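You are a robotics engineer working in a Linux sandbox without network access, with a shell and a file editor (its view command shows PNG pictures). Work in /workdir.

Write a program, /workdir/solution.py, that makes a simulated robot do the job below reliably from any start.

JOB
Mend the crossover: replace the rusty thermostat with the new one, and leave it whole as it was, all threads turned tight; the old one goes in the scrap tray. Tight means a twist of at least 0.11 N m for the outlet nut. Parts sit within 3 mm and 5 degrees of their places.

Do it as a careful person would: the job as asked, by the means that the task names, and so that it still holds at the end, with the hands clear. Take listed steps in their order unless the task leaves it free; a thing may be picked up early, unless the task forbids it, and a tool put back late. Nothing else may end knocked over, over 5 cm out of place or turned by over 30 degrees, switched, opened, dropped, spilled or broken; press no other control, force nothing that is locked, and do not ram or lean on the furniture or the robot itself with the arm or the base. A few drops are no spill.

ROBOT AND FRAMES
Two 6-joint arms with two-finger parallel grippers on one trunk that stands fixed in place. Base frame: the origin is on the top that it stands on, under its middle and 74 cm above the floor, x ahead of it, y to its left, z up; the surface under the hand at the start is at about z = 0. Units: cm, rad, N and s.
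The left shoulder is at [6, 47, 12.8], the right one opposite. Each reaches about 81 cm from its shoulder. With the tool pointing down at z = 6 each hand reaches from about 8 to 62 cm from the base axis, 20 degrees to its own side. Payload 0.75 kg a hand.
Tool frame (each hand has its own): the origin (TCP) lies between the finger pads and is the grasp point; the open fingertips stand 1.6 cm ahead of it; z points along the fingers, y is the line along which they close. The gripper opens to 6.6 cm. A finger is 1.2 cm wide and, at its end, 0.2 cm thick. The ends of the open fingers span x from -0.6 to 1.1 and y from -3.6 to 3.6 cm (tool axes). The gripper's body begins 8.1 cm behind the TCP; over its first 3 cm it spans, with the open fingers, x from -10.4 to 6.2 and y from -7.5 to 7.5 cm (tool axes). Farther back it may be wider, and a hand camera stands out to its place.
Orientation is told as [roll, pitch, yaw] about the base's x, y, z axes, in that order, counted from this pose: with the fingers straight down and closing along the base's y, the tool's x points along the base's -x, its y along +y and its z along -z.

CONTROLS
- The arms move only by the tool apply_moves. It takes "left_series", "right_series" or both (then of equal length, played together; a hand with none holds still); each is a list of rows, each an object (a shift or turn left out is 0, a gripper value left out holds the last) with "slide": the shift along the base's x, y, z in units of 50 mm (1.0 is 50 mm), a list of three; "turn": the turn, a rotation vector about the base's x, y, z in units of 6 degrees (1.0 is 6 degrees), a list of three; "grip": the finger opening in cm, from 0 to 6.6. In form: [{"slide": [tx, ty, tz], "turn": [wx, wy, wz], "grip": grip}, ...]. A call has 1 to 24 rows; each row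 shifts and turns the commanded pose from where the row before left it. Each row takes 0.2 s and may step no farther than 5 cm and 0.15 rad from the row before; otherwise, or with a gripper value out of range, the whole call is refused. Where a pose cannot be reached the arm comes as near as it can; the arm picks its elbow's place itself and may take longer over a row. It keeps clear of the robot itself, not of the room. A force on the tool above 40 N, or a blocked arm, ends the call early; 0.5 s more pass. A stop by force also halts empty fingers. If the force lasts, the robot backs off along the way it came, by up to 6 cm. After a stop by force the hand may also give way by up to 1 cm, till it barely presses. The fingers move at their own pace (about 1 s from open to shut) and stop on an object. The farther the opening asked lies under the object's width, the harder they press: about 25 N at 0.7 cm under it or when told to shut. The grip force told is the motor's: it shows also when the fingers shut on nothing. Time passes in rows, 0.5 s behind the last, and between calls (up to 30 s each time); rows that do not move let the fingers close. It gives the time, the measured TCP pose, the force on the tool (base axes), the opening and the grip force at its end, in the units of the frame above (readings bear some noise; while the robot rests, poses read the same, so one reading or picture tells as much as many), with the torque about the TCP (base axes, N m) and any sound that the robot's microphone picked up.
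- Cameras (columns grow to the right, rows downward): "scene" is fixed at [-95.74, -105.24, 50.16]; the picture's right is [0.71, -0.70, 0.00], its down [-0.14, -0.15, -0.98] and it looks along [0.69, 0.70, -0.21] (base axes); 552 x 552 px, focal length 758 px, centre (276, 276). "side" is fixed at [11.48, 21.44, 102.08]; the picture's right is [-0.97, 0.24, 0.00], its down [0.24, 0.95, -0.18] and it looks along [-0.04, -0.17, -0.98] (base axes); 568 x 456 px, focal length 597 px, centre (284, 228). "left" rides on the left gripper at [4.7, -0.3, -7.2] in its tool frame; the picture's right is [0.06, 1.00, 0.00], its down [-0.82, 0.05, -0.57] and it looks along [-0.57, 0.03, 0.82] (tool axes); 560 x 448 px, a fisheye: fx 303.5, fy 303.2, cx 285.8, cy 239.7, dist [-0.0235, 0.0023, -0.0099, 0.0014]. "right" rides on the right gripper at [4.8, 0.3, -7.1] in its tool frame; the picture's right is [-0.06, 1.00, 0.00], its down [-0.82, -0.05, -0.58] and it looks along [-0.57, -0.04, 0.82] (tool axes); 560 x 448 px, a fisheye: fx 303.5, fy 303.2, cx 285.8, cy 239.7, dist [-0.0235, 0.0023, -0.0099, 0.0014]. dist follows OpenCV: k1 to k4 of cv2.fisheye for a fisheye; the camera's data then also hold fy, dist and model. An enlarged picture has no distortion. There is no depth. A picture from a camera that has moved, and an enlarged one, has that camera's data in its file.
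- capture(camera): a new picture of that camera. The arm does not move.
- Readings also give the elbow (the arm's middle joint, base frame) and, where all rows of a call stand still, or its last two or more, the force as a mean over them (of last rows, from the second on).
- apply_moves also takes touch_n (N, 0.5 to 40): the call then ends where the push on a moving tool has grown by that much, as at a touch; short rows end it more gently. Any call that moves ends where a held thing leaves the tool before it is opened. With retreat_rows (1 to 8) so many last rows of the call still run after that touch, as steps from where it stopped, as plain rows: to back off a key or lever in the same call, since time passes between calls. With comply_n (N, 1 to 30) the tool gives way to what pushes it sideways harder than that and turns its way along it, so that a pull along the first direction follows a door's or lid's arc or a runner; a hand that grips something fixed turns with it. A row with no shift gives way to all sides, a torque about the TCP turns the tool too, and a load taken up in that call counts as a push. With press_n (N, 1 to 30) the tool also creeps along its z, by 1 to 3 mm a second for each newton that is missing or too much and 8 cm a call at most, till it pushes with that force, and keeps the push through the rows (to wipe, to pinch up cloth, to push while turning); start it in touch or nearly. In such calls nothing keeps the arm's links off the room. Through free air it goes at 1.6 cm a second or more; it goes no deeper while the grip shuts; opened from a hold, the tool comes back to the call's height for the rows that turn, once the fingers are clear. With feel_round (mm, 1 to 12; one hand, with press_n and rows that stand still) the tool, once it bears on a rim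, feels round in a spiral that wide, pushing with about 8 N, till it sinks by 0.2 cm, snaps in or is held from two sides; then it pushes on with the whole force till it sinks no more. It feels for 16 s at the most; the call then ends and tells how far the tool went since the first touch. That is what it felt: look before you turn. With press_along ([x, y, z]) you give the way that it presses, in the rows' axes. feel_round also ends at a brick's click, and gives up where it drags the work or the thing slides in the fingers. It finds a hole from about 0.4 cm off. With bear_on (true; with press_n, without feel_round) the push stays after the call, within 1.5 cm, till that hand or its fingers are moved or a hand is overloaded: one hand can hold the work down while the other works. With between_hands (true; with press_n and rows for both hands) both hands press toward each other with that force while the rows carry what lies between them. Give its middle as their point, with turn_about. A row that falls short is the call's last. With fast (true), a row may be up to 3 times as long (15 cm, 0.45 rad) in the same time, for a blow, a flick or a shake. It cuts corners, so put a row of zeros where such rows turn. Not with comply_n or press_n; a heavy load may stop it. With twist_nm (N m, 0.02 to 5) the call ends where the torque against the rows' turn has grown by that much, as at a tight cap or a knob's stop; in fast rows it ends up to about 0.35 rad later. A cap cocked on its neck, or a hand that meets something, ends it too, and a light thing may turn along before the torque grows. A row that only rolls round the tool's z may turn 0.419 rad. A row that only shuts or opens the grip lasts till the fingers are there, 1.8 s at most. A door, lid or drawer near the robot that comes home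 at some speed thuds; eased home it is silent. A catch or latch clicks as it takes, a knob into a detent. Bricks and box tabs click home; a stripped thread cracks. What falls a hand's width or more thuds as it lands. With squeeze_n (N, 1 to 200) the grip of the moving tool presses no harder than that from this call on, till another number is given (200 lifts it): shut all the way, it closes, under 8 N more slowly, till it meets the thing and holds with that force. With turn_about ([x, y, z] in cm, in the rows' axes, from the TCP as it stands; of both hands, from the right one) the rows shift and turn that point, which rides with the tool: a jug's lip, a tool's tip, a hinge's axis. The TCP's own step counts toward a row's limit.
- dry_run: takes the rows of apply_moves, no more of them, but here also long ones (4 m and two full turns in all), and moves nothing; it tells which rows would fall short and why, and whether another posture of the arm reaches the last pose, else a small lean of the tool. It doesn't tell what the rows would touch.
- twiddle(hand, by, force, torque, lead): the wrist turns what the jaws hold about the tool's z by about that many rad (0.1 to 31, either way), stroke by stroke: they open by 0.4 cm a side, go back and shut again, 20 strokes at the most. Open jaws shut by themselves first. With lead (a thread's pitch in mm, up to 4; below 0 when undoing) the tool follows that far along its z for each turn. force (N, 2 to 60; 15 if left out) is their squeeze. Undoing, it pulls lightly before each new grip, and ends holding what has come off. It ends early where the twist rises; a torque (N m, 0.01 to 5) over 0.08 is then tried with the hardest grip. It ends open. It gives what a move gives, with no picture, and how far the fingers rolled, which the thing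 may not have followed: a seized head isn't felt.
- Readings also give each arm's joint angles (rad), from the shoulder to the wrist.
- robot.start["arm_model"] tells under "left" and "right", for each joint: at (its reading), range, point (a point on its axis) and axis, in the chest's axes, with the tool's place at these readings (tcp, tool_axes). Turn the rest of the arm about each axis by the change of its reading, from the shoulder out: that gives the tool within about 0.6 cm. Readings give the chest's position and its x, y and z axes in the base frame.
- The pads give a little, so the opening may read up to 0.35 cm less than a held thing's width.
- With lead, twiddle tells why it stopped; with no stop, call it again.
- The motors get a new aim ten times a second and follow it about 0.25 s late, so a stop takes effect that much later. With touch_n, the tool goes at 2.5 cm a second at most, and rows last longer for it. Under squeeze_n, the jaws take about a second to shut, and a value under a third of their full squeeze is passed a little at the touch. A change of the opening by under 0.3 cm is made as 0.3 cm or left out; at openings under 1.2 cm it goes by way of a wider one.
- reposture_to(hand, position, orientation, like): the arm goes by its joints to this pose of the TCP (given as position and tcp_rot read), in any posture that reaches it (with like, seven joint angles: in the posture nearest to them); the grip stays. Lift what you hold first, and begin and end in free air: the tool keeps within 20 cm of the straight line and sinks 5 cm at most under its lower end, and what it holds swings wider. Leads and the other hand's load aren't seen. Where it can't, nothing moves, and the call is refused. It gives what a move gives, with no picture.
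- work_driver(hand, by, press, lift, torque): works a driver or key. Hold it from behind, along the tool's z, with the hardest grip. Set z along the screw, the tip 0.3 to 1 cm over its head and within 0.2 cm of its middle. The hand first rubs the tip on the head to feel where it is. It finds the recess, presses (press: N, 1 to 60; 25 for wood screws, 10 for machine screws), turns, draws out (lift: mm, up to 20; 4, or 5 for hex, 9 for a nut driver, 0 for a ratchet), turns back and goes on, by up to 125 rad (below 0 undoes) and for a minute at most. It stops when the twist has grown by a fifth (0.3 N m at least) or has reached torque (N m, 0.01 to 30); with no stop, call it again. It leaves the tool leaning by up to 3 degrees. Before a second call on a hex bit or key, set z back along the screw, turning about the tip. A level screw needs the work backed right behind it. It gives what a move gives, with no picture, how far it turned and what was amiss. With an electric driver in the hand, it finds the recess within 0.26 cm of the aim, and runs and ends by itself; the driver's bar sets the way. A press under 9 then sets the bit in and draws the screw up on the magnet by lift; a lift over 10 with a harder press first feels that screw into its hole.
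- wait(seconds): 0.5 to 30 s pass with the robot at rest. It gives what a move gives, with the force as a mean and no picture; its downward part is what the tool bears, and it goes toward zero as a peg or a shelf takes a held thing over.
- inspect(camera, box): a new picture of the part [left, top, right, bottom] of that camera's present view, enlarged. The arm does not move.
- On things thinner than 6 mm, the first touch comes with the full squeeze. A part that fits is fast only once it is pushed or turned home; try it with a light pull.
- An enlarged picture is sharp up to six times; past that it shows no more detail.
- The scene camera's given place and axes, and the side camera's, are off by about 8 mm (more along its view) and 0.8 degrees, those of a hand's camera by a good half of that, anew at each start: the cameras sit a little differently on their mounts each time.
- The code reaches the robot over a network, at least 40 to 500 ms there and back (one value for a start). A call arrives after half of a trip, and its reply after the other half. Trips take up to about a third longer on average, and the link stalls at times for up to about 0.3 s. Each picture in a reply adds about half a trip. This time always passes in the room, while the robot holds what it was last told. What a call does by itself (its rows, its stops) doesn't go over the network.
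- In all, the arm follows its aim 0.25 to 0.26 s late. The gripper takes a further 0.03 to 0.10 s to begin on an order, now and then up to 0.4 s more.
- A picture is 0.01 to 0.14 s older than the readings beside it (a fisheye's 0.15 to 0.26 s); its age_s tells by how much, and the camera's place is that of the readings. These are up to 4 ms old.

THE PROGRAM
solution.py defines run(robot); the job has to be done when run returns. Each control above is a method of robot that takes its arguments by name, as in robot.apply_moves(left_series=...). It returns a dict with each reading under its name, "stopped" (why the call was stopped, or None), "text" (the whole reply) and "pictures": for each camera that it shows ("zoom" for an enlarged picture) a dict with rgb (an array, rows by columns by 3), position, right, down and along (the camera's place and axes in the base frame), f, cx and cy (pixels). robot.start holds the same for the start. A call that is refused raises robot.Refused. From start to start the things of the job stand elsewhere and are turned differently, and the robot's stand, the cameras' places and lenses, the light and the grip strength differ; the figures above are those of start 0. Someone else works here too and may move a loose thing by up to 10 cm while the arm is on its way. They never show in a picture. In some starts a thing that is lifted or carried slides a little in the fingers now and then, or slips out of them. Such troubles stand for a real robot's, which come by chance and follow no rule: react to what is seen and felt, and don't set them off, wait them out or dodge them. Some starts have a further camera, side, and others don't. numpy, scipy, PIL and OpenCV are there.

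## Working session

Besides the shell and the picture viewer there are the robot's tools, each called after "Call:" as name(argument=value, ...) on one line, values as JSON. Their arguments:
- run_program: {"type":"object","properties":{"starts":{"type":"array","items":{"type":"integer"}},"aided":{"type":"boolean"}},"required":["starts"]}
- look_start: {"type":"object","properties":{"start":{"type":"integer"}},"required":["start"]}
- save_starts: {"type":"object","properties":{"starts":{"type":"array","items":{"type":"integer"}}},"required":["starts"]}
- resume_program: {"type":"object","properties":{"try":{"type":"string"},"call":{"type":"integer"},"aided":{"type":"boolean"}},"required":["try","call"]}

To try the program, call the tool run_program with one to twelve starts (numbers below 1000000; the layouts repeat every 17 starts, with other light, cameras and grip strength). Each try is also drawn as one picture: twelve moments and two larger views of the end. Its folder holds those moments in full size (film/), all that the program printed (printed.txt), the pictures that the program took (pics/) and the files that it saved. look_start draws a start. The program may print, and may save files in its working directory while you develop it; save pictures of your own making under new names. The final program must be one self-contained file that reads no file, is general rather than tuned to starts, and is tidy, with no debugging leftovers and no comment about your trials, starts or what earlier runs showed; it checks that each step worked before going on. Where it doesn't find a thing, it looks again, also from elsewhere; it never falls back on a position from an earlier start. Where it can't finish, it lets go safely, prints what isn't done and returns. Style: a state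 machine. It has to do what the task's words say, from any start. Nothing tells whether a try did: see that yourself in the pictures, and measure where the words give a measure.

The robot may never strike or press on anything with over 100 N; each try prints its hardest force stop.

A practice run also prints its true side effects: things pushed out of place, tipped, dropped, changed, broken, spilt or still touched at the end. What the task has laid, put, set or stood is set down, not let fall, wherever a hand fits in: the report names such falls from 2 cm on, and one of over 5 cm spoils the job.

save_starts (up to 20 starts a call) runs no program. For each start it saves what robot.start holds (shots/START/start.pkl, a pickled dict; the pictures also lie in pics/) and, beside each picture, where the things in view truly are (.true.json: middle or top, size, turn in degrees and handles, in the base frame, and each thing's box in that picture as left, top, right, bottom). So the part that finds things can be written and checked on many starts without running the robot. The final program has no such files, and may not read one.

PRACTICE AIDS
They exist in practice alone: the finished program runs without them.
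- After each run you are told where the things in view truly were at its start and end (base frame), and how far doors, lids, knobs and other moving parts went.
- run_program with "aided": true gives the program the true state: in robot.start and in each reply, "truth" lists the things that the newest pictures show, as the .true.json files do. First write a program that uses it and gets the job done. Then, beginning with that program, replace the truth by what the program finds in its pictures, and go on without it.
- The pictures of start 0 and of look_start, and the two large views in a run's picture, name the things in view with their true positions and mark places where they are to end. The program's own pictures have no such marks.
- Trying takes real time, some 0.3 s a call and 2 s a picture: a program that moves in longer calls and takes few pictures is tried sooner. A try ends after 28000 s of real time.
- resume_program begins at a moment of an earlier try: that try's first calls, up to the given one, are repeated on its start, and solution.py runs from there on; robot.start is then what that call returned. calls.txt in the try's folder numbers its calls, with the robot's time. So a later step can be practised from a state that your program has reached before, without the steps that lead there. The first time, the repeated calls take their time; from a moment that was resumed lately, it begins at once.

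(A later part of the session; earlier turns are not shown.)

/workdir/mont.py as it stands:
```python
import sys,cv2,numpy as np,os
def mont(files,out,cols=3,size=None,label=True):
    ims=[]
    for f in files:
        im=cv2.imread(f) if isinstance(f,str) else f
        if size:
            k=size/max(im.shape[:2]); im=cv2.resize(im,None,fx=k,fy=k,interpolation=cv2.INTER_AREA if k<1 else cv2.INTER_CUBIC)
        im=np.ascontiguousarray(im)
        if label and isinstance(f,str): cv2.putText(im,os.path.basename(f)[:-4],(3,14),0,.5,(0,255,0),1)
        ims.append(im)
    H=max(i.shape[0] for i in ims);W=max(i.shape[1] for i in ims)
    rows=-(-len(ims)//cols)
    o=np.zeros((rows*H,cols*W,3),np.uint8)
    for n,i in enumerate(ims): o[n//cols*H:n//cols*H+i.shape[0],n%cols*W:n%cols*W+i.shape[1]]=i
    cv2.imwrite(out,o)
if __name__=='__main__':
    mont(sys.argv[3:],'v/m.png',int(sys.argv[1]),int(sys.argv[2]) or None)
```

```bash
cd /workdir && cat src/g_job.py
```

```text
# ---------------------------------------------------------------- the job

# Poses of the left hand in the base frame, mirrored for the right: the tips' x, y and z, then yaw and pitch in degrees.
HOME = (25, 36, 26, -120, 0)
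LOOKOUTS = [(17, 9, 27, 0, 15), (22, 24, 28, -90, 10), (26, 24, 28, -140, 10)]
MORE_LOOKOUTS = [(28, 14, 29, -30, 20), (12, 24, 28, -60, 10), (34, 36, 28, 0, 20)]
LOOKOUT_SLACK, NUT_SQUEEZE = 0.8, 33
TRIES = 7


class Job:
    """A state machine: what is known of the bench decides the next state, so a step that fails is simply met again."""

    def __init__(self, robot):
        self.robot = robot
        self.arms = [Arm(robot, "left"), Arm(robot, "right")]
        self.bench = Bench()
        self.plan = Planner(self.bench, self.arms)
        self.surveyed, self.checked, self.away = False, False, set()
        self.tries = Counter()

    def run(self):
        while True:
            state, thing = self.next_state()
            if state is None:
                return self.finish("Done: the new thermostat is in, both nuts are tight, the old one is in the scrap tray.")
            self.tries[state, thing] += 1
            if self.tries[state, thing] > TRIES:
                return self.finish("Not done: " + "; ".join(self.left_to_do()) + ".")
            try:
                self.enter(state, thing)
            except (Trouble, self.robot.Refused) as trouble:
                print("%s: %s" % (state.__name__, trouble))

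    def enter(self, state, thing):
        self.recover()
        state(thing)

    def next_state(self):
        bench = self.bench
        if not self.surveyed:
            return self.survey, None
        stack = [bench.old, bench.new, bench.ring, bench.outlet]
        for thing in stack + bench.nuts + [bench.tray]:
            if thing.place == LOST:
                return self.search, thing
        due = next((thing for thing in stack + bench.nuts if not self.is_done(thing)), None)
        if due is None:
            return None if self.checked else self.check, None
        self.checked = False
        over = [thing for thing in stack[stack.index(due) + 1:] + bench.nuts if thing.mounted] if due in stack else []
        for thing in bench.things:
            if thing.place == HELD:
                if thing is not due or over or not thing.holds_well() or self.plan.goal(thing, self.goals(thing)) is None:
                    return self.park, thing
                return self.scrap if thing is bench.old else self.fit, thing
        thing = over[-1] if over else due
        if thing in bench.nuts and thing.mounted:
            return self.screw if thing is due and thing.place == THREADED else self.unscrew, thing
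        return self.take, thing

    def is_done(self, thing):
        return thing.place == (SCRAPPED if thing is self.bench.old else SEATED)

    def goals(self, thing):
        if thing is self.bench.old:
            return [pose(self.bench.tray.pose[:3, 3] * [1, 1, 0] + 0.4 * Z) @ spin(k * 45 * DEG) for k in range(8)]
        return thing.alike(thing.seat)

    def left_to_do(self):
        bench = self.bench
        notes = ["the rusty thermostat is not in the scrap tray"] * (not self.is_done(bench.old))
        notes += ["the %s is not in its place" % thing.name for thing in (bench.new, bench.ring, bench.outlet) if not self.is_done(thing)]
        notes += ["an outlet nut is not tight" for nut in bench.nuts if not self.is_done(nut)]
        return notes or ["the mended crossover could not be checked"]

    # ---- states

    def survey(self, _):
        """Finds the crossover, learns from it how the arms truly stand, and finds what else is on the bench."""
        bench, shots = self.bench, []
        for arm in self.arms:
            self.go_home(arm)
        for arm in self.arms:
            self.away.add(arm)
            for lookout in LOOKOUTS + MORE_LOOKOUTS:
                if not arm.oriented:
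                    arm.follow([arm.solve(arm.station(*lookout))])
                    arm.orient(arm.look(), bench.parts(bench.outlet))
            if not arm.oriented:
                raise Trouble("the crossover was not found")
            for lookout in LOOKOUTS:
                arm.follow([arm.solve(arm.station(*lookout))])
                shots.append(self.look(arm))
            self.go_home(arm)
        guess = nudged(self.arms[0].base, between(self.arms[0].base, self.arms[1].base) / 2)
        fit = measure(MAST, guess, [1, 1, 0.5, 0.001, 0.001, 0.02], shots, bench.others(bench.mast))
        bench.mast.pose, bench.mast.place = fit.pose if fit.match > 0.4 else guess, LOOSE
        for thing in (bench.leaflet, bench.tray, bench.holder, bench.new):
            bench.find(thing, shots, (0, 0), 48, [-Z])
        bench.chart_free(shots)
        self.surveyed = True

    def search(self, thing):
        """Looks for a thing from two sides where it was last, each time from higher up, and in between all over the bench."""
        bench, attempt = self.bench, self.tries[self.search, thing]
        downs = rests(thing.shape) if thing.grasps else [-Z]
        if thing.pose is None or attempt % 3 == 0:
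            shots = [self.look_from(arm, arm.station(*lookout)) for arm in self.arms for lookout in LOOKOUTS + MORE_LOOKOUTS]
            found = bench.find(thing, shots, (0, 0), 48, [-Z])
        else:
            spot = apply(thing.pose, thing.shape[0].middle) * [1, 1, 0]
            height = (9 if attempt % 3 == 1 else 17) + 0.8 * thing.radius
            shots = [self.look_from(arm, T) for arm, T in self.plan.viewpoints(spot, height)]
            found = bench.find_mounted(thing, shots) or bench.find(thing, shots, spot, height + 3, downs)
        if not found:
            raise Trouble("the %s was not found" % thing.name)
        self.tries[self.search, thing] = 0

    def take(self, thing):
        upright = tilt(thing.pose) < 25 * DEG
        onward = upright and (thing is self.bench.old or thing.place != SEATED)
        arm, grasp, width, gap = self.plan.grasp(thing, self.goals(thing) if onward else ())
        self.close_in(arm, thing, lambda: thing.squared() @ grasp, gap)
        arm.settle(thing.squared() @ grasp)
        arm.grip(0)
        if abs(arm.width - width) > 0.3 + 0.05 * width:
            thing.place = LOST
            raise Trouble("the jaws did not close on the " + thing.name)
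        self.lift(arm, thing)

    def park(self, thing):
        for _ in range(3):
            goal = self.plan.parking(thing)
            self.travel(thing.arm, raised(goal, HOVER) @ inv(thing.held))
            if self.bench.is_bare(goal[:3, 3], thing, self.watch(thing)):
                return self.set_down(thing, goal, LOOSE)
        raise Trouble("the spots for the %s were taken" % thing.name)

    def scrap(self, thing):
        tray = self.bench.tray
        goal = self.plan.goal(thing, self.goals(thing))
        within = inv(tray.pose) @ goal
        for height, slack in ((CRUISE_Z, 1.2), (HOVER, 0.4)):
            self.travel(thing.arm, raised(goal, height) @ inv(thing.held))
            self.confirm(tray, [self.watch(thing)], slack)
            goal[:2, 3] = (tray.pose @ within)[:2, 3]
        self.set_down(thing, goal, SCRAPPED)

    def fit(self, thing):
        """Lowers the held thing into its place; a nut is also started on its thread."""
        arm, is_nut = thing.arm, thing in self.bench.nuts
        if is_nut:
            _, first, span = self.plan.strokes(thing, [arm])
            goal = pose(thing.seat[:3, 3]) @ spin(heading(hand_at((0, 0, 0), first + span) @ thing.held))
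        else:
            goal = self.plan.goal(thing, self.goals(thing))
        self.travel(arm, raised(goal, thing.clear + 1.5) @ inv(thing.held))
        self.watch(thing)
        if not thing.holds_well():
            raise Trouble("the %s has slid in the fingers" % thing.name)
        for _ in range(6):
            arm.move(raised(goal, thing.mouth + 0.7) @ inv(thing.held), pace=0.4)
            self.watch(thing)
            if self.offer(thing, goal):
                break
        else:
            raise Trouble("the %s does not go into its place" % thing.name)
        if is_nut:
            return self.start_thread(thing, span)
        if thing.mouth > 1:
            arm.move(raised(arm.pose, -thing.off_seat()[1] - 0.3), pace=0.2)
        self.let_go(thing, ASKEW)
        if thing.sits_well():
            thing.place = SEATED

    def unscrew(self, nut):
        arm, first, span = self.take_stand(nut, 0)
        nut.place = THREADED if nut.place == SEATED else nut.place
        while nut.turns < THREAD_TURNS + 3:
            first = self.seize(arm, nut, first)
            self.turn(arm, nut, span)
            if nut.turns > THREAD_TURNS - 0.7 and self.comes_up(arm):
                return self.lift(arm, nut)
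            arm.grip(nut.gap)
            arm.roll(-span)
        nut.turns = THREAD_TURNS - 1
        raise Trouble("the nut does not come off")

    def screw(self, nut):
        arm, first, span = self.take_stand(nut, 1)
        last = first + span
        while nut.turns > -3:
            last = self.seize(arm, nut, last)
            tight = self.tighten(arm, nut, span)
            arm.grip(nut.gap)
            if tight:
                arm.move(raised(arm.pose, 2), pace=0.5)
                self.confirm(nut, [self.look(arm)], 0.2)
                nut.place, nut.turns = (SEATED, 0.0) if nut.sits_well() else (ASKEW, max(nut.turns, 0.0))
                return
            arm.roll(span)
        nut.turns = 1.0
        raise Trouble("the nut does not get tight")

    def check(self, _):
        """Tries each nut once more, and looks at the outlet and at the scrap."""
        bench = self.bench
        for nut in bench.nuts:
            self.screw(nut)
        for thing in (bench.outlet, bench.old):
            arm, T = self.plan.viewpoints(thing.pose[:3, 3] * [1, 1, 0], 18)[0]
            shot = self.look_from(arm, T)
            self.confirm(thing, [shot], 0.3 if thing.mounted else 1.0)
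            if thing.mounted and not thing.sits_well():
                thing.place = ASKEW
        self.checked = True

    def finish(self, report):
        """Sets down what is still held, takes the hands clear and reports."""
        for arm in self.arms:
            for _ in range(3):
                try:
                    self.recover()
                    if self.bench.in_hand(arm):
                        self.park(self.bench.in_hand(arm))
                    self.go_home(arm)
                    break
                except (Trouble, self.robot.Refused) as trouble:
                    print("finish: %s" % trouble)
        print(report)

    def recover(self):
        """After any stop: each arm gets a known command, and a hand that holds nothing on purpose lets go."""
        for arm in self.arms:
            thing = self.bench.in_hand(arm)
            if not arm.anchored:
                arm.rest()
                arm.anchor()
            if thing and arm.width < arm.held_width - 0.3:
                thing.pose, thing.place = arm.pose @ thing.held, LOST
            if arm.shut and not self.bench.in_hand(arm):
                arm.grip(min(arm.width + 1, OPEN))

    # ---- going and looking

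    def go_home(self, arm):
        home = arm.station(*HOME)
        arm.follow(sum(self.plan.route(arm, home, arm.width), []) if self.surveyed else [arm.solve(home)])
        self.away.discard(arm)

    def travel(self, arm, target, width=None):
        """Only one arm works at a time: the other goes home first. The jaws take their new width high up."""
        for other in self.away - {arm}:
            self.go_home(other)
        self.away.add(arm)
        same_width = width is None or abs(width - arm.width) < 0.25
        step = between(arm.pose, target)
        if same_width and norm(step[:2]) < 1.5 and norm(step[3:]) < 0.2:
            return arm.move(target)
        up, onward = self.plan.route(arm, target, arm.width if same_width else width)
        if same_width:
            return arm.follow(up + onward)
        if up:
            arm.follow(up)
        arm.grip(width)
        arm.follow(onward)

    def look(self, arm):
        """A picture, by which the arm first corrects where it thinks it is."""
        view, outlet = arm.look(), self.bench.outlet
        if outlet.place == SEATED and outlet.pose is outlet.seat:
            arm.locate(view, [(CROSSOVER, HERE), (OUTLET, outlet.seat)], self.bench.parts(outlet))
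        else:
            arm.locate(view, [(CROSSOVER, HERE)], self.bench.parts())
        return arm.shot(view)

    def look_from(self, arm, T):
        self.travel(arm, T, None if self.bench.in_hand(arm) else OPEN)
        return self.look(arm)

    def confirm(self, thing, shots, slack):
        if not self.bench.see(thing, shots, slack):
            thing.place = LOST
            raise Trouble("the %s is not where it was" % thing.name)

    def watch(self, thing):
        """Measures how the held thing lies in the hand, and with that where it is."""
        arm = thing.arm
        shot = self.look(arm)
        thing.pose = arm.pose @ thing.held
        if not (self.bench.see(thing, [shot], 0.2) or self.bench.see(thing, [shot], 0.7)):
            raise Trouble("the %s was not made out in the hand" % thing.name)
        thing.held = inv(arm.pose) @ thing.pose
        return shot

    # ---- handling

    def close_in(self, arm, thing, grasp, gap):
        """Comes down over the hand's pose grasp(), measuring the thing twice on the way."""
        self.travel(arm, raised(grasp(), HOVER), gap)
        shots = [self.look(arm)]
        self.confirm(thing, shots, 0.2 if thing.place == SEATED else LOOKOUT_SLACK)
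        top = apply(thing.pose, thing.shape[1].points)[:, 2].max()
        arm.move(raised(grasp(), max(top + 0.7 - tip_of(grasp())[2], 1.4)), pace=0.5)
        self.confirm(thing, [self.look(arm)], 0.2)

    def lift(self, arm, thing):
        rise = thing.clear + 1.2 if thing.mounted else 2.5
        thing.arm, thing.held, thing.place = arm, inv(arm.pose) @ thing.pose, HELD
        arm.held_width = arm.width
        arm.move(raised(arm.pose, rise), pace=0.3)
        self.watch(thing)

    def set_down(self, thing, goal, place):
        arm = thing.arm
        arm.move(raised(goal, 1.2) @ inv(thing.held), pace=0.5)
        arm.move(raised(goal, -0.1) @ inv(thing.held), pace=0.2)
        for _ in range(4):
            height = tip_of(arm.pose)[2]
            arm.sink(0.45)
            if height - tip_of(arm.pose)[2] < 0.22:
                break
        self.let_go(thing, place)

    def let_go(self, thing, place):
        """Opens the hand, draws it up and measures where the thing has stayed."""
        arm = thing.arm
        arm.ease()
        thing.pose, thing.place = arm.pose @ thing.held, place
        arm.grip(min(arm.held_width + thing.gap - thing.width, OPEN))
        arm.move(raised(arm.pose, 3.2), pace=0.4)
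        self.confirm(thing, [self.look(arm)], 0.3)

    def offer(self, thing, goal):
        """Centres the held thing just over its place and lets it down. Returns whether it went in."""
        arm = thing.arm
        turn = wrap(heading(goal) - heading(arm.pose @ thing.held))
        if abs(turn) * thing.radius > 0.06 and thing is not self.bench.ring:
            arm.twist(turn)
        lead = thing.shape[0].middle * Z
        arm.align(apply(thing.held, lead), apply(goal, lead))
        wanted = max(thing.mouth - 0.5, 0)
        arm.sink(apply(arm.pose @ thing.held, lead)[2] - apply(goal, lead)[2] - wanted + 0.2)
        if thing is self.bench.new:
            arm.wiggle(0.4, 0.35)
        self.watch(thing)
        aside, above, _, _ = thing.off_seat()
        return aside < thing.snug and above < wanted + 0.42

    # ---- nuts

    def take_stand(self, nut, end):
        """Brings the open jaws over the nut, at the first (0) or the last (1) yaw of their strokes."""
        arm, first, span = self.plan.strokes(nut, self.arms)
        self.close_in(arm, nut, lambda: self.on_flats(nut, first + end * span), nut.gap)
        return arm, heading(self.on_flats(nut, first)[:3, :3] @ DOWN), span

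    @staticmethod
    def on_flats(nut, yaw):
        height = 0.36 + PITCH * np.clip(nut.turns, 0, THREAD_TURNS)
        return hand_at(nut.seat[:3, 3] + height * Z, yaw + wrap(heading(nut.pose) - yaw, 60 * DEG))

    def seize(self, arm, nut, yaw):
        """Shuts the jaws on two flats of the nut; their width tells if they met its corners or its flange."""
        for _ in range(3):
            target = self.on_flats(nut, yaw)
            arm.settle(target)
            arm.grip(0, NUT_SQUEEZE)
            width = arm.width
            if abs(width - nut.width) < 0.12:
                return heading(target[:3, :3] @ DOWN)
            arm.grip(nut.gap)
            arm.move(raised(target, 1.6), pace=0.5)
            self.confirm(nut, [self.look(arm)], 0.3)
        raise Trouble("the jaws do not get the nut's flats")

    @staticmethod
    def turn(arm, nut, angle):
        arm.roll(angle)
        nut.turns += angle / (2 * np.pi)
        nut.pose = pose(nut.seat[:3, 3] + PITCH * np.clip(nut.turns, 0, THREAD_TURNS) * Z) @ spin(heading(nut.pose) + angle)

    @staticmethod
    def comes_up(arm):
        """A light pull on the gripped nut."""
        height = tip_of(arm.pose)[2]
        arm.sink(-0.6)
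        return tip_of(arm.pose)[2] - height > 0.33

    def start_thread(self, nut, span):
        arm = nut.arm
        for _ in range(int(np.ceil(230 * DEG / span))):
            nut.turns = THREAD_TURNS
            self.turn(arm, nut, -span)
            break
        if self.comes_up(arm):
            raise Trouble("the nut has not caught its thread")
        arm.ease()
        nut.place = THREADED
        arm.grip(nut.gap)

    def tighten(self, arm, nut, span):
        """One stroke home, in small steps once the nut is nearly down. Returns whether it got tight.

        A tight nut holds the wrist back against its spring, and begins to pry the jaws apart.
        """
        step = span if nut.turns - span / (2 * np.pi) > 0.6 else 10 * DEG
        width, stiff = arm.width, 0
        for _ in range(round(span / step)):
            self.turn(arm, nut, -step)
            lag = abs(arm.aim[5] - arm.q[5])
            if lag > 1.45 * DEG or arm.width - width > 0.07:
                return True
        return False


def run(robot):
    Job(robot).run()
```

```bash
cd /workdir && cat dev/hook.py build.py dev/core.py
```

```text
# ---- dev logging
import pickle,io,traceback
np.set_printoptions(precision=2,suppress=True,linewidth=200); cv2.setNumThreads(1)
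class Rec:
    def __init__(s,robot,first=0):
        s.r=robot; s.start=robot.start; s.Refused=robot.Refused; s.n=first; s.out=open('dev.txt','w'); s.last=dict(robot.start); s.truth=robot.start.get('truth'); s.W=None
    def __getattr__(s,name):
        def f(**k):
            r=getattr(s.r,name)(**k); s.n+=name!='dry_run'; s.last.update(r)
            if r.get('truth'): s.truth=r['truth']
            if r['stopped']: say('!STOP',name,r['stopped'])
            for line in r['text'].split('\n'):
                if name not in('capture','inspect') and not line.startswith(('t:','left_','right_','chest')) and not (r['stopped'] and r['stopped'][:20] in line): say('!TEXT',line)
            return r
        return f
def say(*a): print('[%d %.0f]'%(REC.n,REC.last.get('t',0)),*a,file=REC.out,flush=True)
def Pt(T): return 'none' if T is None else '%s y%.0f t%s'%(T[:3,3].round(2),heading(T)/DEG,(T[:2,2]*57.3).round(1) if tilt(T)<.5 else round(tilt(T)/DEG))
def tru(thing):
    if REC.W is None or not REC.truth: return ''
    c=[t for t in REC.truth if thing.name[:9] in t['name'] and 'centre' in t]
    if not c or thing.pose is None: return ''
    t=min(c,key=lambda t:norm(apply(inv(REC.W),t['centre'])-thing.pose[:3,3])); p=apply(inv(REC.W),t['centre'])
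    return '| T (%.1f %.1f %.1f) y%.0f t%s'%(p[0],p[1],t['foot_top_z'][0]-REC.W[2,3],wrap(t['yaw']*DEG-heading(REC.W))/DEG,t.get('tilt'))
def wrapm(cls,name):
    def deco(g):
        f=getattr(cls,name)
        def h(*a,**k): return g(f,*a,**k)
        h.__name__=name; setattr(cls,name,h)
    return deco
LAST={}
_measure=measure
def measure(*a,**k):
    LAST['fit']=f=_measure(*a,**k); return f
def draw(fit,name,k=2):
    ms=fit.marks(500*len(fit.sights))
    if not ms: return
    m=ms[-1]; im=cv2.resize(m.view.rgb[:,:,::-1].astype(np.uint8),None,fx=k,fy=k,interpolation=cv2.INTER_CUBIC); d,c=m.edges(2)
    for p,g in zip(m.pixels,(np.abs(d)<1.2)&(c>.3)): cv2.circle(im,tuple(np.round(((p+.5)*k-.5)*8).astype(int)),5,(0,255,0) if g else (255,0,255),-1,cv2.LINE_AA,3)
    c=((m.pixels.min(0)+m.pixels.max(0))/2*k).astype(int); r=int(max(np.ptp(m.pixels,axis=0).max()*k*.65,110))
    os.makedirs('o',exist_ok=True); cv2.imwrite('o/%04d_%s.jpg'%(REC.n,name),im[max(c[1]-r,0):c[1]+r,max(c[0]-r,0):c[0]+r])
@wrapm(View,'__init__')
def _(f,v,p): f(v,p); v.picture=p
View.__reduce__=lambda v:(View,(v.picture,))
class Pk(pickle.Pickler):
    def persistent_id(s,o):
        if isinstance(o,Rec): return 'REC'
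        if isinstance(o,type) and globals().get(o.__name__) is o: return o.__name__
        if type(o) is list:
            for k in ('NUT','RING','OUTLET','TRAY','HOLDER','LEAFLET','MAST','CROSSOVER','RUSTY','SHINY'):
                if globals().get(k) is o: return k
            for k in (-1,1):
                if FINGERS[k] is o: return 'FINGERS[%d]'%k
class Un(pickle.Unpickler):
    def persistent_load(s,k): return eval(k)
def dump(o,name):
    os.makedirs('s',exist_ok=True)
    with open('s/%04d_%s.pkl'%(REC.n,name),'wb') as f: Pk(f).dump(o)
@wrapm(Bench,'see')
def _(f,b,thing,shots,slack,*a):
    if SAVE: dump((b,thing,shots,slack),'see')
    ok=f(b,thing,shots,slack,*a); fit=LAST['fit']; draw(fit,thing.name[:3])
    say('   see' if ok else '!  UNSEEN',thing.name[:5],thing.place,Pt(fit.pose),'m%.2f l%.2f'%(fit.match,fit.likeness),('H%s'%(inv(thing.arm.pose@TIP)@fit.pose)[:3,3] if thing.place==HELD else ''),tru(thing)); return ok
@wrapm(Bench,'find')
def _(f,b,thing,shots,*a):
    if len(shots)!=6: dump((b,thing,shots,a),'find')
    t=time.process_time(); ok=f(b,thing,shots,*a); say('   find',thing.name[:5],ok,Pt(thing.pose),'%.0fs'%(time.process_time()-t),tru(thing)); return ok
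@wrapm(Arm,'locate')
def _(f,a,*k):
    P=a.pose; ok=f(a,*k); d=between(P@TIP,a.pose@TIP); say('      loc',a.name[0],int(ok),'tip',tip_of(a.pose),'d',d[:3],(d[3:]/DEG).round(1)); return ok
@wrapm(Arm,'grip')
def _(f,a,*k):
    f(a,*k)
    if k[0]==0: say('     grip',a.name[0],a.width,a.squeeze,'tip',tip_of(a.pose))
@wrapm(Arm,'roll')
def _(f,a,*k):
    f(a,*k)
    if a.shut: say('      roll %.0f w %.2f lag %.2f tq %.2f'%(k[0]/DEG,a.width,abs(a.aim[5]-a.q[5])/DEG,a.torque[2]),tip_of(a.pose))
@wrapm(Arm,'sink')
def _(f,a,d):
    p=tip_of(a.pose); f(a,d); say('      sink %.2f'%d,tip_of(a.pose)-p)
@wrapm(Arm,'align')
def _(f,a,p,g,*k):
    n=REC.n; f(a,p,g,*k); say('      align',REC.n-n,(apply(a.pose,p)-g))
@wrapm(Job,'next_state')
def _(f,job): dump((job,REC.W),'job'); return f(job)
@wrapm(Job,'enter')
def _(f,job,state,thing):
    say('#',state.__name__,thing.name if thing else '',job.tries[state,thing],'cpu %.0f'%time.process_time())
    try: f(job,state,thing)
    except Exception as e: say('!TROUBLE',repr(e)[:300],[x.name for x in traceback.extract_tb(e.__traceback__) if len(x.name)>1][1:]); raise
SAVE=True
def run(robot):
    global REC
    if RESUME:
        REC=Rec(robot,int(RESUME[1])); job,REC.W=Un(open('/workdir/runs/%s/s/%04d_job.pkl'%(RESUME[0],REC.n),'rb')).load(); job.tries=Counter()
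        for t,u in zip(job.bench.things,Bench().things):
            for k,v in vars(u).items():
                if k not in ('place','pose','arm','held','turns','seat'): setattr(t,k,v)
    else:
        REC=Rec(robot); job=Job(REC)
        if REC.truth:
            n=[t for t in REC.truth if t['name']=='outlet nut']; c=np.mean([t['centre'] for t in n],0); REC.W=pose([c[0],c[1],np.mean(n[0]['foot_top_z'])-8.85],rot(Z*n[0]['yaw']*DEG))
    if RESUME and len(RESUME)>2: exec(open(RESUME[2]).read(),dict(globals(),job=job))
    else: job.run()
    say('# END cpu %.0f'%time.process_time())
import glob,sys
s=open('src/header.txt').read()+''.join(open(f).read() for f in sorted(glob.glob('src/[a-z]_*.py')))
if 'final' not in sys.argv:
    s="import os\nos.environ['OMP_NUM_THREADS']=os.environ['OPENBLAS_NUM_THREADS']='1'\n"+s+"\nRESUME=%r\n"%(sys.argv[1:] or None)+open('dev/hook.py').read()
open('solution.py','w').write(s)
import os
os.environ.setdefault('OMP_NUM_THREADS','1'); os.environ.setdefault('OPENBLAS_NUM_THREADS','1')
import glob,sys,pickle,time,json
sys.path.insert(0,'/workdir')
from mont import mont
for _f in sorted(glob.glob('/workdir/src/[a-z]_*.py')): exec(compile(open(_f).read(),_f,'exec'))
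np.set_printoptions(precision=3,suppress=True,linewidth=200)
def overlay(fit,k=1,n=700,crop=None):
    out={}
    for m in fit.marks(n*len(fit.sights)):
        if id(m.view) not in out: out[id(m.view)]=cv2.resize(m.view.rgb[:,:,::-1].astype(np.uint8),None,fx=k,fy=k,interpolation=cv2.INTER_CUBIC)
        im=out[id(m.view)]; d,c=m.edges(2)
        for p,g in zip(m.pixels,(np.abs(d)<1.2)&(c>.3)): cv2.circle(im,tuple(np.round(((p+.5)*k-.5)*8).astype(int)),5,(0,255,0) if g else (255,0,255),-1,cv2.LINE_AA,3)
    return list(out.values())
def toolpose(s,h): return pose(s[h+'_position'],Rotation.from_euler('xyz',s[h+'_tcp_rot']).as_matrix()@np.diag([-1.,1,-1]))
def work_true(truth):
    n=[t for t in truth if t['name']=='outlet nut']; c=np.mean([t['centre'] for t in n],0)
    return pose([c[0],c[1],np.mean(n[0]['foot_top_z'])-8.85],rot(Z*n[0]['yaw']*DEG))
```

```bash
cd /workdir && for s in 2 9 7; do echo == $s; grep -n '#\|!' runs/025_start$s/dev.txt | cut -c1-220 | head -40; done
```

```text
== 2
1:[0 0] # survey  1 cpu 1
2:[5 9] !TEXT left joints allow a turn about the tool's z of: [1.396, -4.538]
3:[6 13] !TEXT right joints allow a turn about the tool's z of: [4.538, -1.396]
4:[7 18] !TEXT left joints allow a turn about the tool's z of: [4.189, -1.745]
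6:[9 22] !TEXT left joints allow a turn about the tool's z of: [4.189, -1.745]
8:[11 26] !TEXT left joints allow a turn about the tool's z of: [2.443, -3.491]
10:[13 30] !TEXT left joints allow a turn about the tool's z of: [1.396, -4.538]
12:[15 34] !TEXT left joints allow a turn about the tool's z of: [1.396, -4.538]
13:[16 38] !TEXT right joints allow a turn about the tool's z of: [1.745, -4.189]
15:[18 43] !TEXT right joints allow a turn about the tool's z of: [1.745, -4.189]
17:[20 47] !TEXT right joints allow a turn about the tool's z of: [3.665, -2.443]
19:[22 51] !TEXT right joints allow a turn about the tool's z of: [4.538, -1.396]
21:[24 55] !TEXT right joints allow a turn about the tool's z of: [4.538, -1.396]
26:[24 55] # unscrew outlet nut 1 cpu 9
27:[25 61] !TEXT left joints allow a turn about the tool's z of: [1.396, -4.538]
28:[26 66] !TEXT left joints allow a turn about the tool's z of: [2.094, -3.84]
31:[28 69] !TEXT left joints allow a turn about the tool's z of: [2.094, -3.84]
34:[30 72] !TEXT left joints allow a turn about the tool's z of: [2.094, -3.84]
35:[31 74] !TEXT left joints allow a turn about the tool's z of: [2.094, -3.84]
37:[32 76] !TEXT left joints allow a turn about the tool's z of: [2.094, -3.84]
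39:[33 78] !TEXT left joints allow a turn about the tool's z of: [4.189, -1.745]
41:[34 80] !TEXT left joints allow a turn about the tool's z of: [4.189, -1.745]
42:[35 82] !TEXT left joints allow a turn about the tool's z of: [2.094, -3.84]
43:[36 84] !TEXT left joints allow a turn about the tool's z of: [2.094, -3.84]
45:[37 85] !TEXT left joints allow a turn about the tool's z of: [2.094, -3.84]
47:[38 87] !TEXT left joints allow a turn about the tool's z of: [4.189, -1.745]
49:[39 88] !TEXT left joints allow a turn about the tool's z of: [4.189, -1.745]
50:[40 90] !TEXT left joints allow a turn about the tool's z of: [2.094, -3.84]
51:[41 92] !TEXT left joints allow a turn about the tool's z of: [2.094, -3.84]
52:[42 93] !TEXT left joints allow a turn about the tool's z of: [2.094, -3.84]
54:[43 95] !TEXT left joints allow a turn about the tool's z of: [2.094, -3.84]
56:[44 97] !TEXT left joints allow a turn about the tool's z of: [4.189, -1.745]
58:[45 98] !TEXT left joints allow a turn about the tool's z of: [4.189, -1.745]
59:[46 100] !TEXT left joints allow a turn about the tool's z of: [2.094, -3.84]
60:[47 101] !TEXT left joints allow a turn about the tool's z of: [2.094, -3.84]
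62:[48 102] !TEXT left joints allow a turn about the tool's z of: [2.094, -3.84]
64:[49 104] !TEXT left joints allow a turn about the tool's z of: [4.189, -1.745]
66:[50 106] !TEXT left joints allow a turn about the tool's z of: [4.189, -1.745]
67:[51 108] !TEXT left joints allow a turn about the tool's z of: [2.094, -3.84]
68:[52 109] !TEXT left joints allow a turn about the tool's z of: [2.094, -3.84]
== 9
1:[0 0] # survey  1 cpu 1
2:[5 9] !TEXT left joints allow a turn about the tool's z of: [1.396, -4.538]
3:[6 14] !TEXT right joints allow a turn about the tool's z of: [4.538, -1.396]
4:[7 18] !TEXT left joints allow a turn about the tool's z of: [4.189, -1.745]
6:[9 22] !TEXT left joints allow a turn about the tool's z of: [4.189, -1.745]
8:[11 27] !TEXT left joints allow a turn about the tool's z of: [2.443, -3.491]
10:[13 31] !TEXT left joints allow a turn about the tool's z of: [1.571, -4.538]
12:[15 35] !TEXT left joints allow a turn about the tool's z of: [1.396, -4.538]
13:[16 39] !TEXT right joints allow a turn about the tool's z of: [1.745, -4.189]
15:[18 44] !TEXT right joints allow a turn about the tool's z of: [1.745, -4.189]
17:[20 49] !TEXT right joints allow a turn about the tool's z of: [3.491, -2.443]
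19:[22 52] !TEXT right joints allow a turn about the tool's z of: [4.538, -1.396]
21:[24 56] !TEXT right joints allow a turn about the tool's z of: [4.538, -1.396]
26:[24 56] # unscrew outlet nut 1 cpu 10
27:[25 63] !TEXT right joints allow a turn about the tool's z of: [4.538, -1.396]
28:[26 68] !TEXT right joints allow a turn about the tool's z of: [2.269, -3.665]
29:[27 73] !TEXT right joints allow a turn about the tool's z of: [0.698, -5.411]
32:[29 76] !TEXT right joints allow a turn about the tool's z of: [0.524, -5.411]
35:[31 80] !TEXT right joints allow a turn about the tool's z of: [0.698, -5.411]
37:[32 81] !TEXT right joints allow a turn about the tool's z of: [0.698, -5.411]
39:[33 84] !TEXT right joints allow a turn about the tool's z of: [3.84, -2.269]
41:[34 85] !TEXT right joints allow a turn about the tool's z of: [3.84, -2.269]
42:[35 87] !TEXT right joints allow a turn about the tool's z of: [0.698, -5.411]
43:[36 89] !TEXT right joints allow a turn about the tool's z of: [0.698, -5.411]
45:[37 90] !TEXT right joints allow a turn about the tool's z of: [0.698, -5.411]
47:[38 93] !TEXT right joints allow a turn about the tool's z of: [3.84, -2.269]
49:[39 94] !TEXT right joints allow a turn about the tool's z of: [3.84, -2.269]
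50:[40 97] !TEXT right joints allow a turn about the tool's z of: [0.698, -5.411]
51:[41 98] !TEXT right joints allow a turn about the tool's z of: [0.698, -5.411]
53:[42 100] !TEXT right joints allow a turn about the tool's z of: [0.698, -5.411]
55:[43 102] !TEXT right joints allow a turn about the tool's z of: [3.84, -2.269]
57:[44 104] !TEXT right joints allow a turn about the tool's z of: [3.84, -2.269]
58:[45 106] !TEXT right joints allow a turn about the tool's z of: [0.698, -5.411]
59:[46 108] !TEXT right joints allow a turn about the tool's z of: [0.698, -5.411]
60:[47 110] !TEXT right joints allow a turn about the tool's z of: [0.698, -5.411]
63:[48 111] !TEXT right joints allow a turn about the tool's z of: [0.698, -5.411]
65:[49 114] !TEXT right joints allow a turn about the tool's z of: [3.84, -2.269]
67:[50 115] !TEXT right joints allow a turn about the tool's z of: [3.84, -2.269]
68:[51 117] !TEXT right joints allow a turn about the tool's z of: [0.698, -5.411]
69:[52 119] !TEXT right joints allow a turn about the tool's z of: [0.698, -5.411]
== 7
1:[0 0] # survey  1 cpu 1
2:[5 9] !TEXT left joints allow a turn about the tool's z of: [1.396, -4.538]
3:[6 14] !TEXT right joints allow a turn about the tool's z of: [4.538, -1.396]
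4:[7 18] !TEXT left joints allow a turn about the tool's z of: [4.189, -1.745]
6:[9 23] !TEXT left joints allow a turn about the tool's z of: [4.189, -1.745]
8:[11 27] !TEXT left joints allow a turn about the tool's z of: [2.443, -3.491]
10:[13 31] !TEXT left joints allow a turn about the tool's z of: [1.396, -4.538]
12:[15 34] !TEXT left joints allow a turn about the tool's z of: [1.396, -4.538]
13:[16 39] !TEXT right joints allow a turn about the tool's z of: [1.745, -4.189]
15:[18 43] !TEXT right joints allow a turn about the tool's z of: [1.745, -4.189]
17:[20 47] !TEXT right joints allow a turn about the tool's z of: [3.491, -2.443]
19:[22 51] !TEXT right joints allow a turn about the tool's z of: [4.538, -1.396]
21:[24 54] !TEXT right joints allow a turn about the tool's z of: [4.538, -1.396]
26:[24 54] # search new thermostat 1 cpu 11
27:[25 66] !TEXT right joints allow a turn about the tool's z of: [2.269, -3.665]
28:[26 70] !TEXT right joints allow a turn about the tool's z of: [0.698, -5.236]
30:[28 77] !TEXT right joints allow a turn about the tool's z of: [2.793, -3.142]
31:[29 82] !TEXT right joints allow a turn about the tool's z of: [4.887, -1.047]
32:[30 83] !TEXT right joints allow a turn about the tool's z of: [4.887, -1.047]
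35:[31 83] # unscrew outlet nut 1 cpu 28
36:[32 105] !TEXT right joints allow a turn about the tool's z of: [4.538, -1.396]
37:[33 106] !TEXT left joints allow a turn about the tool's z of: [1.396, -4.538]
38:[34 112] !TEXT left joints allow a turn about the tool's z of: [2.094, -3.84]
39:[35 113] !TEXT left joints allow a turn about the tool's z of: [2.094, -3.84]
42:[37 116] !TEXT left joints allow a turn about the tool's z of: [2.094, -3.84]
45:[39 119] !TEXT left joints allow a turn about the tool's z of: [2.094, -3.84]
46:[40 121] !TEXT left joints allow a turn about the tool's z of: [2.094, -3.84]
48:[41 123] !TEXT left joints allow a turn about the tool's z of: [2.094, -3.84]
50:[42 125] !TEXT left joints allow a turn about the tool's z of: [2.094, -3.84]
52:[43 126] !TEXT left joints allow a turn about the tool's z of: [2.094, -3.84]
54:[44 128] !TEXT left joints allow a turn about the tool's z of: [4.189, -1.745]
56:[45 129] !TEXT left joints allow a turn about the tool's z of: [4.189, -1.745]
57:[46 131] !TEXT left joints allow a turn about the tool's z of: [2.094, -3.84]
58:[47 132] !TEXT left joints allow a turn about the tool's z of: [2.094, -3.84]
59:[48 134] !TEXT left joints allow a turn about the tool's z of: [2.094, -3.84]
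61:[49 136] !TEXT left joints allow a turn about the tool's z of: [2.094, -3.84]
63:[50 138] !TEXT left joints allow a turn about the tool's z of: [2.094, -3.84]
64:[51 139] !TEXT left joints allow a turn about the tool's z of: [2.094, -3.84]
65:[52 141] !TEXT left joints allow a turn about the tool's z of: [2.094, -3.84]
67:[53 142] !TEXT left joints allow a turn about the tool's z of: [2.094, -3.84]
```

```bash
cd /workdir && sed -i "s/('t:','left_','right_','chest')/('t:','left_','right_','chest','left joints','right joints')/" dev/hook.py && for s in 2 9 7; do echo == $s; grep -v 'joints allow' runs/025_start$s/dev.txt | sed -n '/# take rusty/,$p' | grep -v ' loc ' | cut -c1-200 | head -32; done
```

```text
== 2
[296 578] # take rusty thermostat 1 cpu 19
[301 595]    see rusty seated [-0.01  0.02  4.44] y-1 t[-1.  -0.5] m0.60 l0.59  | T (-0.1 0.1 4.2) y0 t0
[303 598] !  UNSEEN rusty seated [-0.09 -0.05  4.56] y-2 t[0.1 0.2] m0.53 l0.57  | T (-0.1 0.1 4.2) y0 t0
[303 598] !TROUBLE Trouble('the rusty thermostat is not where it was') ['take', 'close_in', 'confirm']
[303 598] # search rusty thermostat 1 cpu 21
[310 619]    find rusty False [-5.63  6.06  3.68] y-63 t129 36s | T (-0.1 0.1 4.2) y0 t0
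[310 619] !TROUBLE Trouble('the rusty thermostat was not found') ['search']
[310 619] # search rusty thermostat 2 cpu 59
[315 663]    find rusty False [-4.26  5.92  6.  ] y-78 t130 40s | T (-0.1 0.1 4.2) y0 t0
[315 663] !TROUBLE Trouble('the rusty thermostat was not found') ['search']
[315 663] # search rusty thermostat 3 cpu 100
[322 713] !TROUBLE Trouble("a pose is out of the left arm's reach") ['search', 'look_from', 'travel', 'route']
[322 713] # search rusty thermostat 4 cpu 101
[328 735]    find rusty False [-4.53  5.71  4.21] y123 t129 45s | T (-0.1 0.1 4.2) y0 t0
[328 735] !TROUBLE Trouble('the rusty thermostat was not found') ['search']
[328 735] # search rusty thermostat 5 cpu 147
[335 789]    find rusty False [-1.74  2.94  4.03] y-95 t128 41s | T (-0.1 0.1 4.2) y0 t0
[335 789] !TROUBLE Trouble('the rusty thermostat was not found') ['search']
[335 789] # search rusty thermostat 6 cpu 189
[342 838] !TROUBLE Trouble("a pose is out of the left arm's reach") ['search', 'look_from', 'travel', 'route']
[342 838] # search rusty thermostat 7 cpu 189
[349 864] # take rusty thermostat 2 cpu 191
[354 878]    see rusty askew [-0.04 -0.06  4.54] y-1 t[-0.8  0.2] m0.65 l0.68  | T (-0.1 0.1 4.2) y0 t0
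[356 881]    see rusty askew [-0.08 -0.04  4.54] y-1 t[-0.4 -0.1] m0.60 l0.60  | T (-0.1 0.1 4.2) y0 t0
[358 886]       sink 0.15 [-0.05 -0.06 -0.04]
[359 888]       align 1 [-0.05 -0.02  0.11]
[360 890]      grip l 1.22 32.9 tip [ 0.21 -0.07  8.1 ]
[362 893]    see rusty held [-0.1  -0.1   7.91] y-3 t[ 0.3 -0.3] m0.57 l0.64 H[ 0.18 -0.01  4.04] | T (-0.2 -0.1 8.0) y-1 t0
[362 893] # park rusty thermostat 1 cpu 194
[364 900]    see rusty held [-22.12   8.96   4.68] y-2 t[-0. -0.] m0.58 l0.61 H[ 0.17 -0.01  4.05] | T (-22.1 8.8 4.5) y-1 t1
[367 908]       sink 0.45 [ 0.08 -0.03  0.  ]
[371 913]    see rusty loose [-22.26   8.93   0.02] y-3 t[ 0.1 -0.6] m0.71 l0.59  | T (-22.2 8.7 -0.0) y-1 t0
== 9
[247 528] # take rusty thermostat 1 cpu 19
[252 547] !  UNSEEN rusty seated [0.03 0.04 4.17] y-1 t[-0.2 -0. ] m0.64 l0.32  | T (0.0 0.1 4.2) y0 t0
[252 547] !TROUBLE Trouble('the rusty thermostat is not where it was') ['take', 'close_in', 'confirm']
[252 547] # search rusty thermostat 1 cpu 21
[261 573]    find rusty False [7.08 5.67 3.65] y-174 t135 26s | T (0.0 0.1 4.2) y0 t0
[261 573] !TROUBLE Trouble('the rusty thermostat was not found') ['search']
[261 573] # search rusty thermostat 2 cpu 49
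[267 624]    find rusty True [20.98 -5.72  0.52] y-12 t59 32s | T (0.0 0.1 4.2) y0 t0
[267 624] # take rusty thermostat 2 cpu 81
[267 624] !TROUBLE Trouble('no hand can get at the rusty thermostat') ['take', 'grasp', 'best']
[267 624] # take rusty thermostat 3 cpu 81
[267 624] !TROUBLE Trouble('no hand can get at the rusty thermostat') ['take', 'grasp', 'best']
[267 624] # take rusty thermostat 4 cpu 82
[267 624] !TROUBLE Trouble('no hand can get at the rusty thermostat') ['take', 'grasp', 'best']
[267 624] # take rusty thermostat 5 cpu 82
[267 624] !TROUBLE Trouble('no hand can get at the rusty thermostat') ['take', 'grasp', 'best']
[267 624] # take rusty thermostat 6 cpu 82
[267 624] !TROUBLE Trouble('no hand can get at the rusty thermostat') ['take', 'grasp', 'best']
[267 624] # take rusty thermostat 7 cpu 82
[267 624] !TROUBLE Trouble('no hand can get at the rusty thermostat') ['take', 'grasp', 'best']
[269 661] # END cpu 83
== 7
[306 620] # take rusty thermostat 1 cpu 38
[310 635] !  UNSEEN rusty seated [ 0.04 -0.03  4.16] y-1 t[-0.4  0.5] m0.55 l0.28  | T (-0.1 0.0 4.2) y0 t0
[310 635] !TROUBLE Trouble('the rusty thermostat is not where it was') ['take', 'close_in', 'confirm']
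[310 635] # search rusty thermostat 1 cpu 41
[319 662] # take rusty thermostat 2 cpu 42
[324 676]    see rusty askew [-0.07 -0.06  4.63] y-1 t[-0.3  0.6] m0.65 l0.74  | T (-0.1 0.0 4.2) y0 t0
[326 679]    see rusty askew [-0.13 -0.07  4.64] y-2 t[0.9 0.6] m0.56 l0.66  | T (-0.1 0.0 4.2) y0 t0
[328 684]       align 1 [-0.06  0.   -0.03]
[329 685]      grip l 1.23 26.9 tip [ 0.22 -0.04  8.06]
[331 688]    see rusty held [-0.06 -0.08  7.95] y-2 t[0.4 1. ] m0.56 l0.65 H[ 0.19 -0.03  3.85] | T (-0.0 -0.1 8.0) y-2 t0
[331 688] # scrap rusty thermostat 1 cpu 45
[332 692] !STOP apply_moves stopped in row 11 (left hand): the held thing left the tool; the commanded pose is now the measured one
[332 692] !TROUBLE Trouble('stopped in row 11 (left hand): the held thing left the tool; the commanded pose is now the measured one') ['scrap', 'travel', 'follow', 'send']
[332 692] # scrap rusty thermostat 2 cpu 45
[337 701] !  UNSEEN rusty lost [-28.62  -3.51  12.15] y-3 t[1.5 1.9] m0.21 l0.23  | T (-3.4 0.7 7.0) y-1 t0
[337 701] !  UNSEEN rusty lost [-27.64  -3.35  11.77] y0 t[5.  0.1] m0.23 l0.32  | T (-3.4 0.7 7.0) y-1 t0
[337 701] !TROUBLE Trouble('the rusty thermostat was not made out in the hand') ['scrap', 'watch']
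[337 701] # search rusty thermostat 1 cpu 46
[342 713]    find rusty False [-18.83  -3.52   0.49] y-93 t58 10s | T (-3.4 0.7 7.0) y-1 t0
[342 713] !TROUBLE Trouble('the rusty thermostat was not found') ['search']
[342 713] # search rusty thermostat 2 cpu 57
[346 735]    find rusty False [-6.72 -3.97  3.3 ] y-141 t128 27s | T (-3.4 0.7 7.0) y-1 t0
[346 735] !TROUBLE Trouble('the rusty thermostat was not found') ['search']
[346 735] # search rusty thermostat 3 cpu 85
[352 775] !TROUBLE Trouble("a pose is out of the left arm's reach") ['search', 'look_from', 'travel', 'route']
[352 775] # search rusty thermostat 4 cpu 85
[358 796]    find rusty False [-11.32  -3.75   3.28] y-128 t134 26s | T (-3.4 0.7 7.0) y-1 t0
[358 796] !TROUBLE Trouble('the rusty thermostat was not found') ['search']
[358 796] # search rusty thermostat 5 cpu 112
[363 837]    find rusty False [-6.96  5.06  3.42] y-23 t129 27s | T (-3.4 0.7 7.0) y-1 t0
[363 837] !TROUBLE Trouble('the rusty thermostat was not found') ['search']
[363 837] # search rusty thermostat 6 cpu 140
```

```bash
cd /workdir && python3 mont.py 4 380 runs/025_start2/o/030[13]_rus.jpg runs/025_start2/o/036[24]_rus.jpg runs/025_start2/o/0371_rus.jpg runs/025_start9/o/0252_rus.jpg runs/025_start7/o/0310_rus.jpg runs/025_start7/o/0331_rus.jpg; ls runs/025_start2/o | tail -8
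```

```text
0373_rus.jpg
0375_rus.jpg
0383_rus.jpg
0385_rus.jpg
0385_scr.jpg
0387_rus.jpg
0387_scr.jpg
0394_rus.jpg
```

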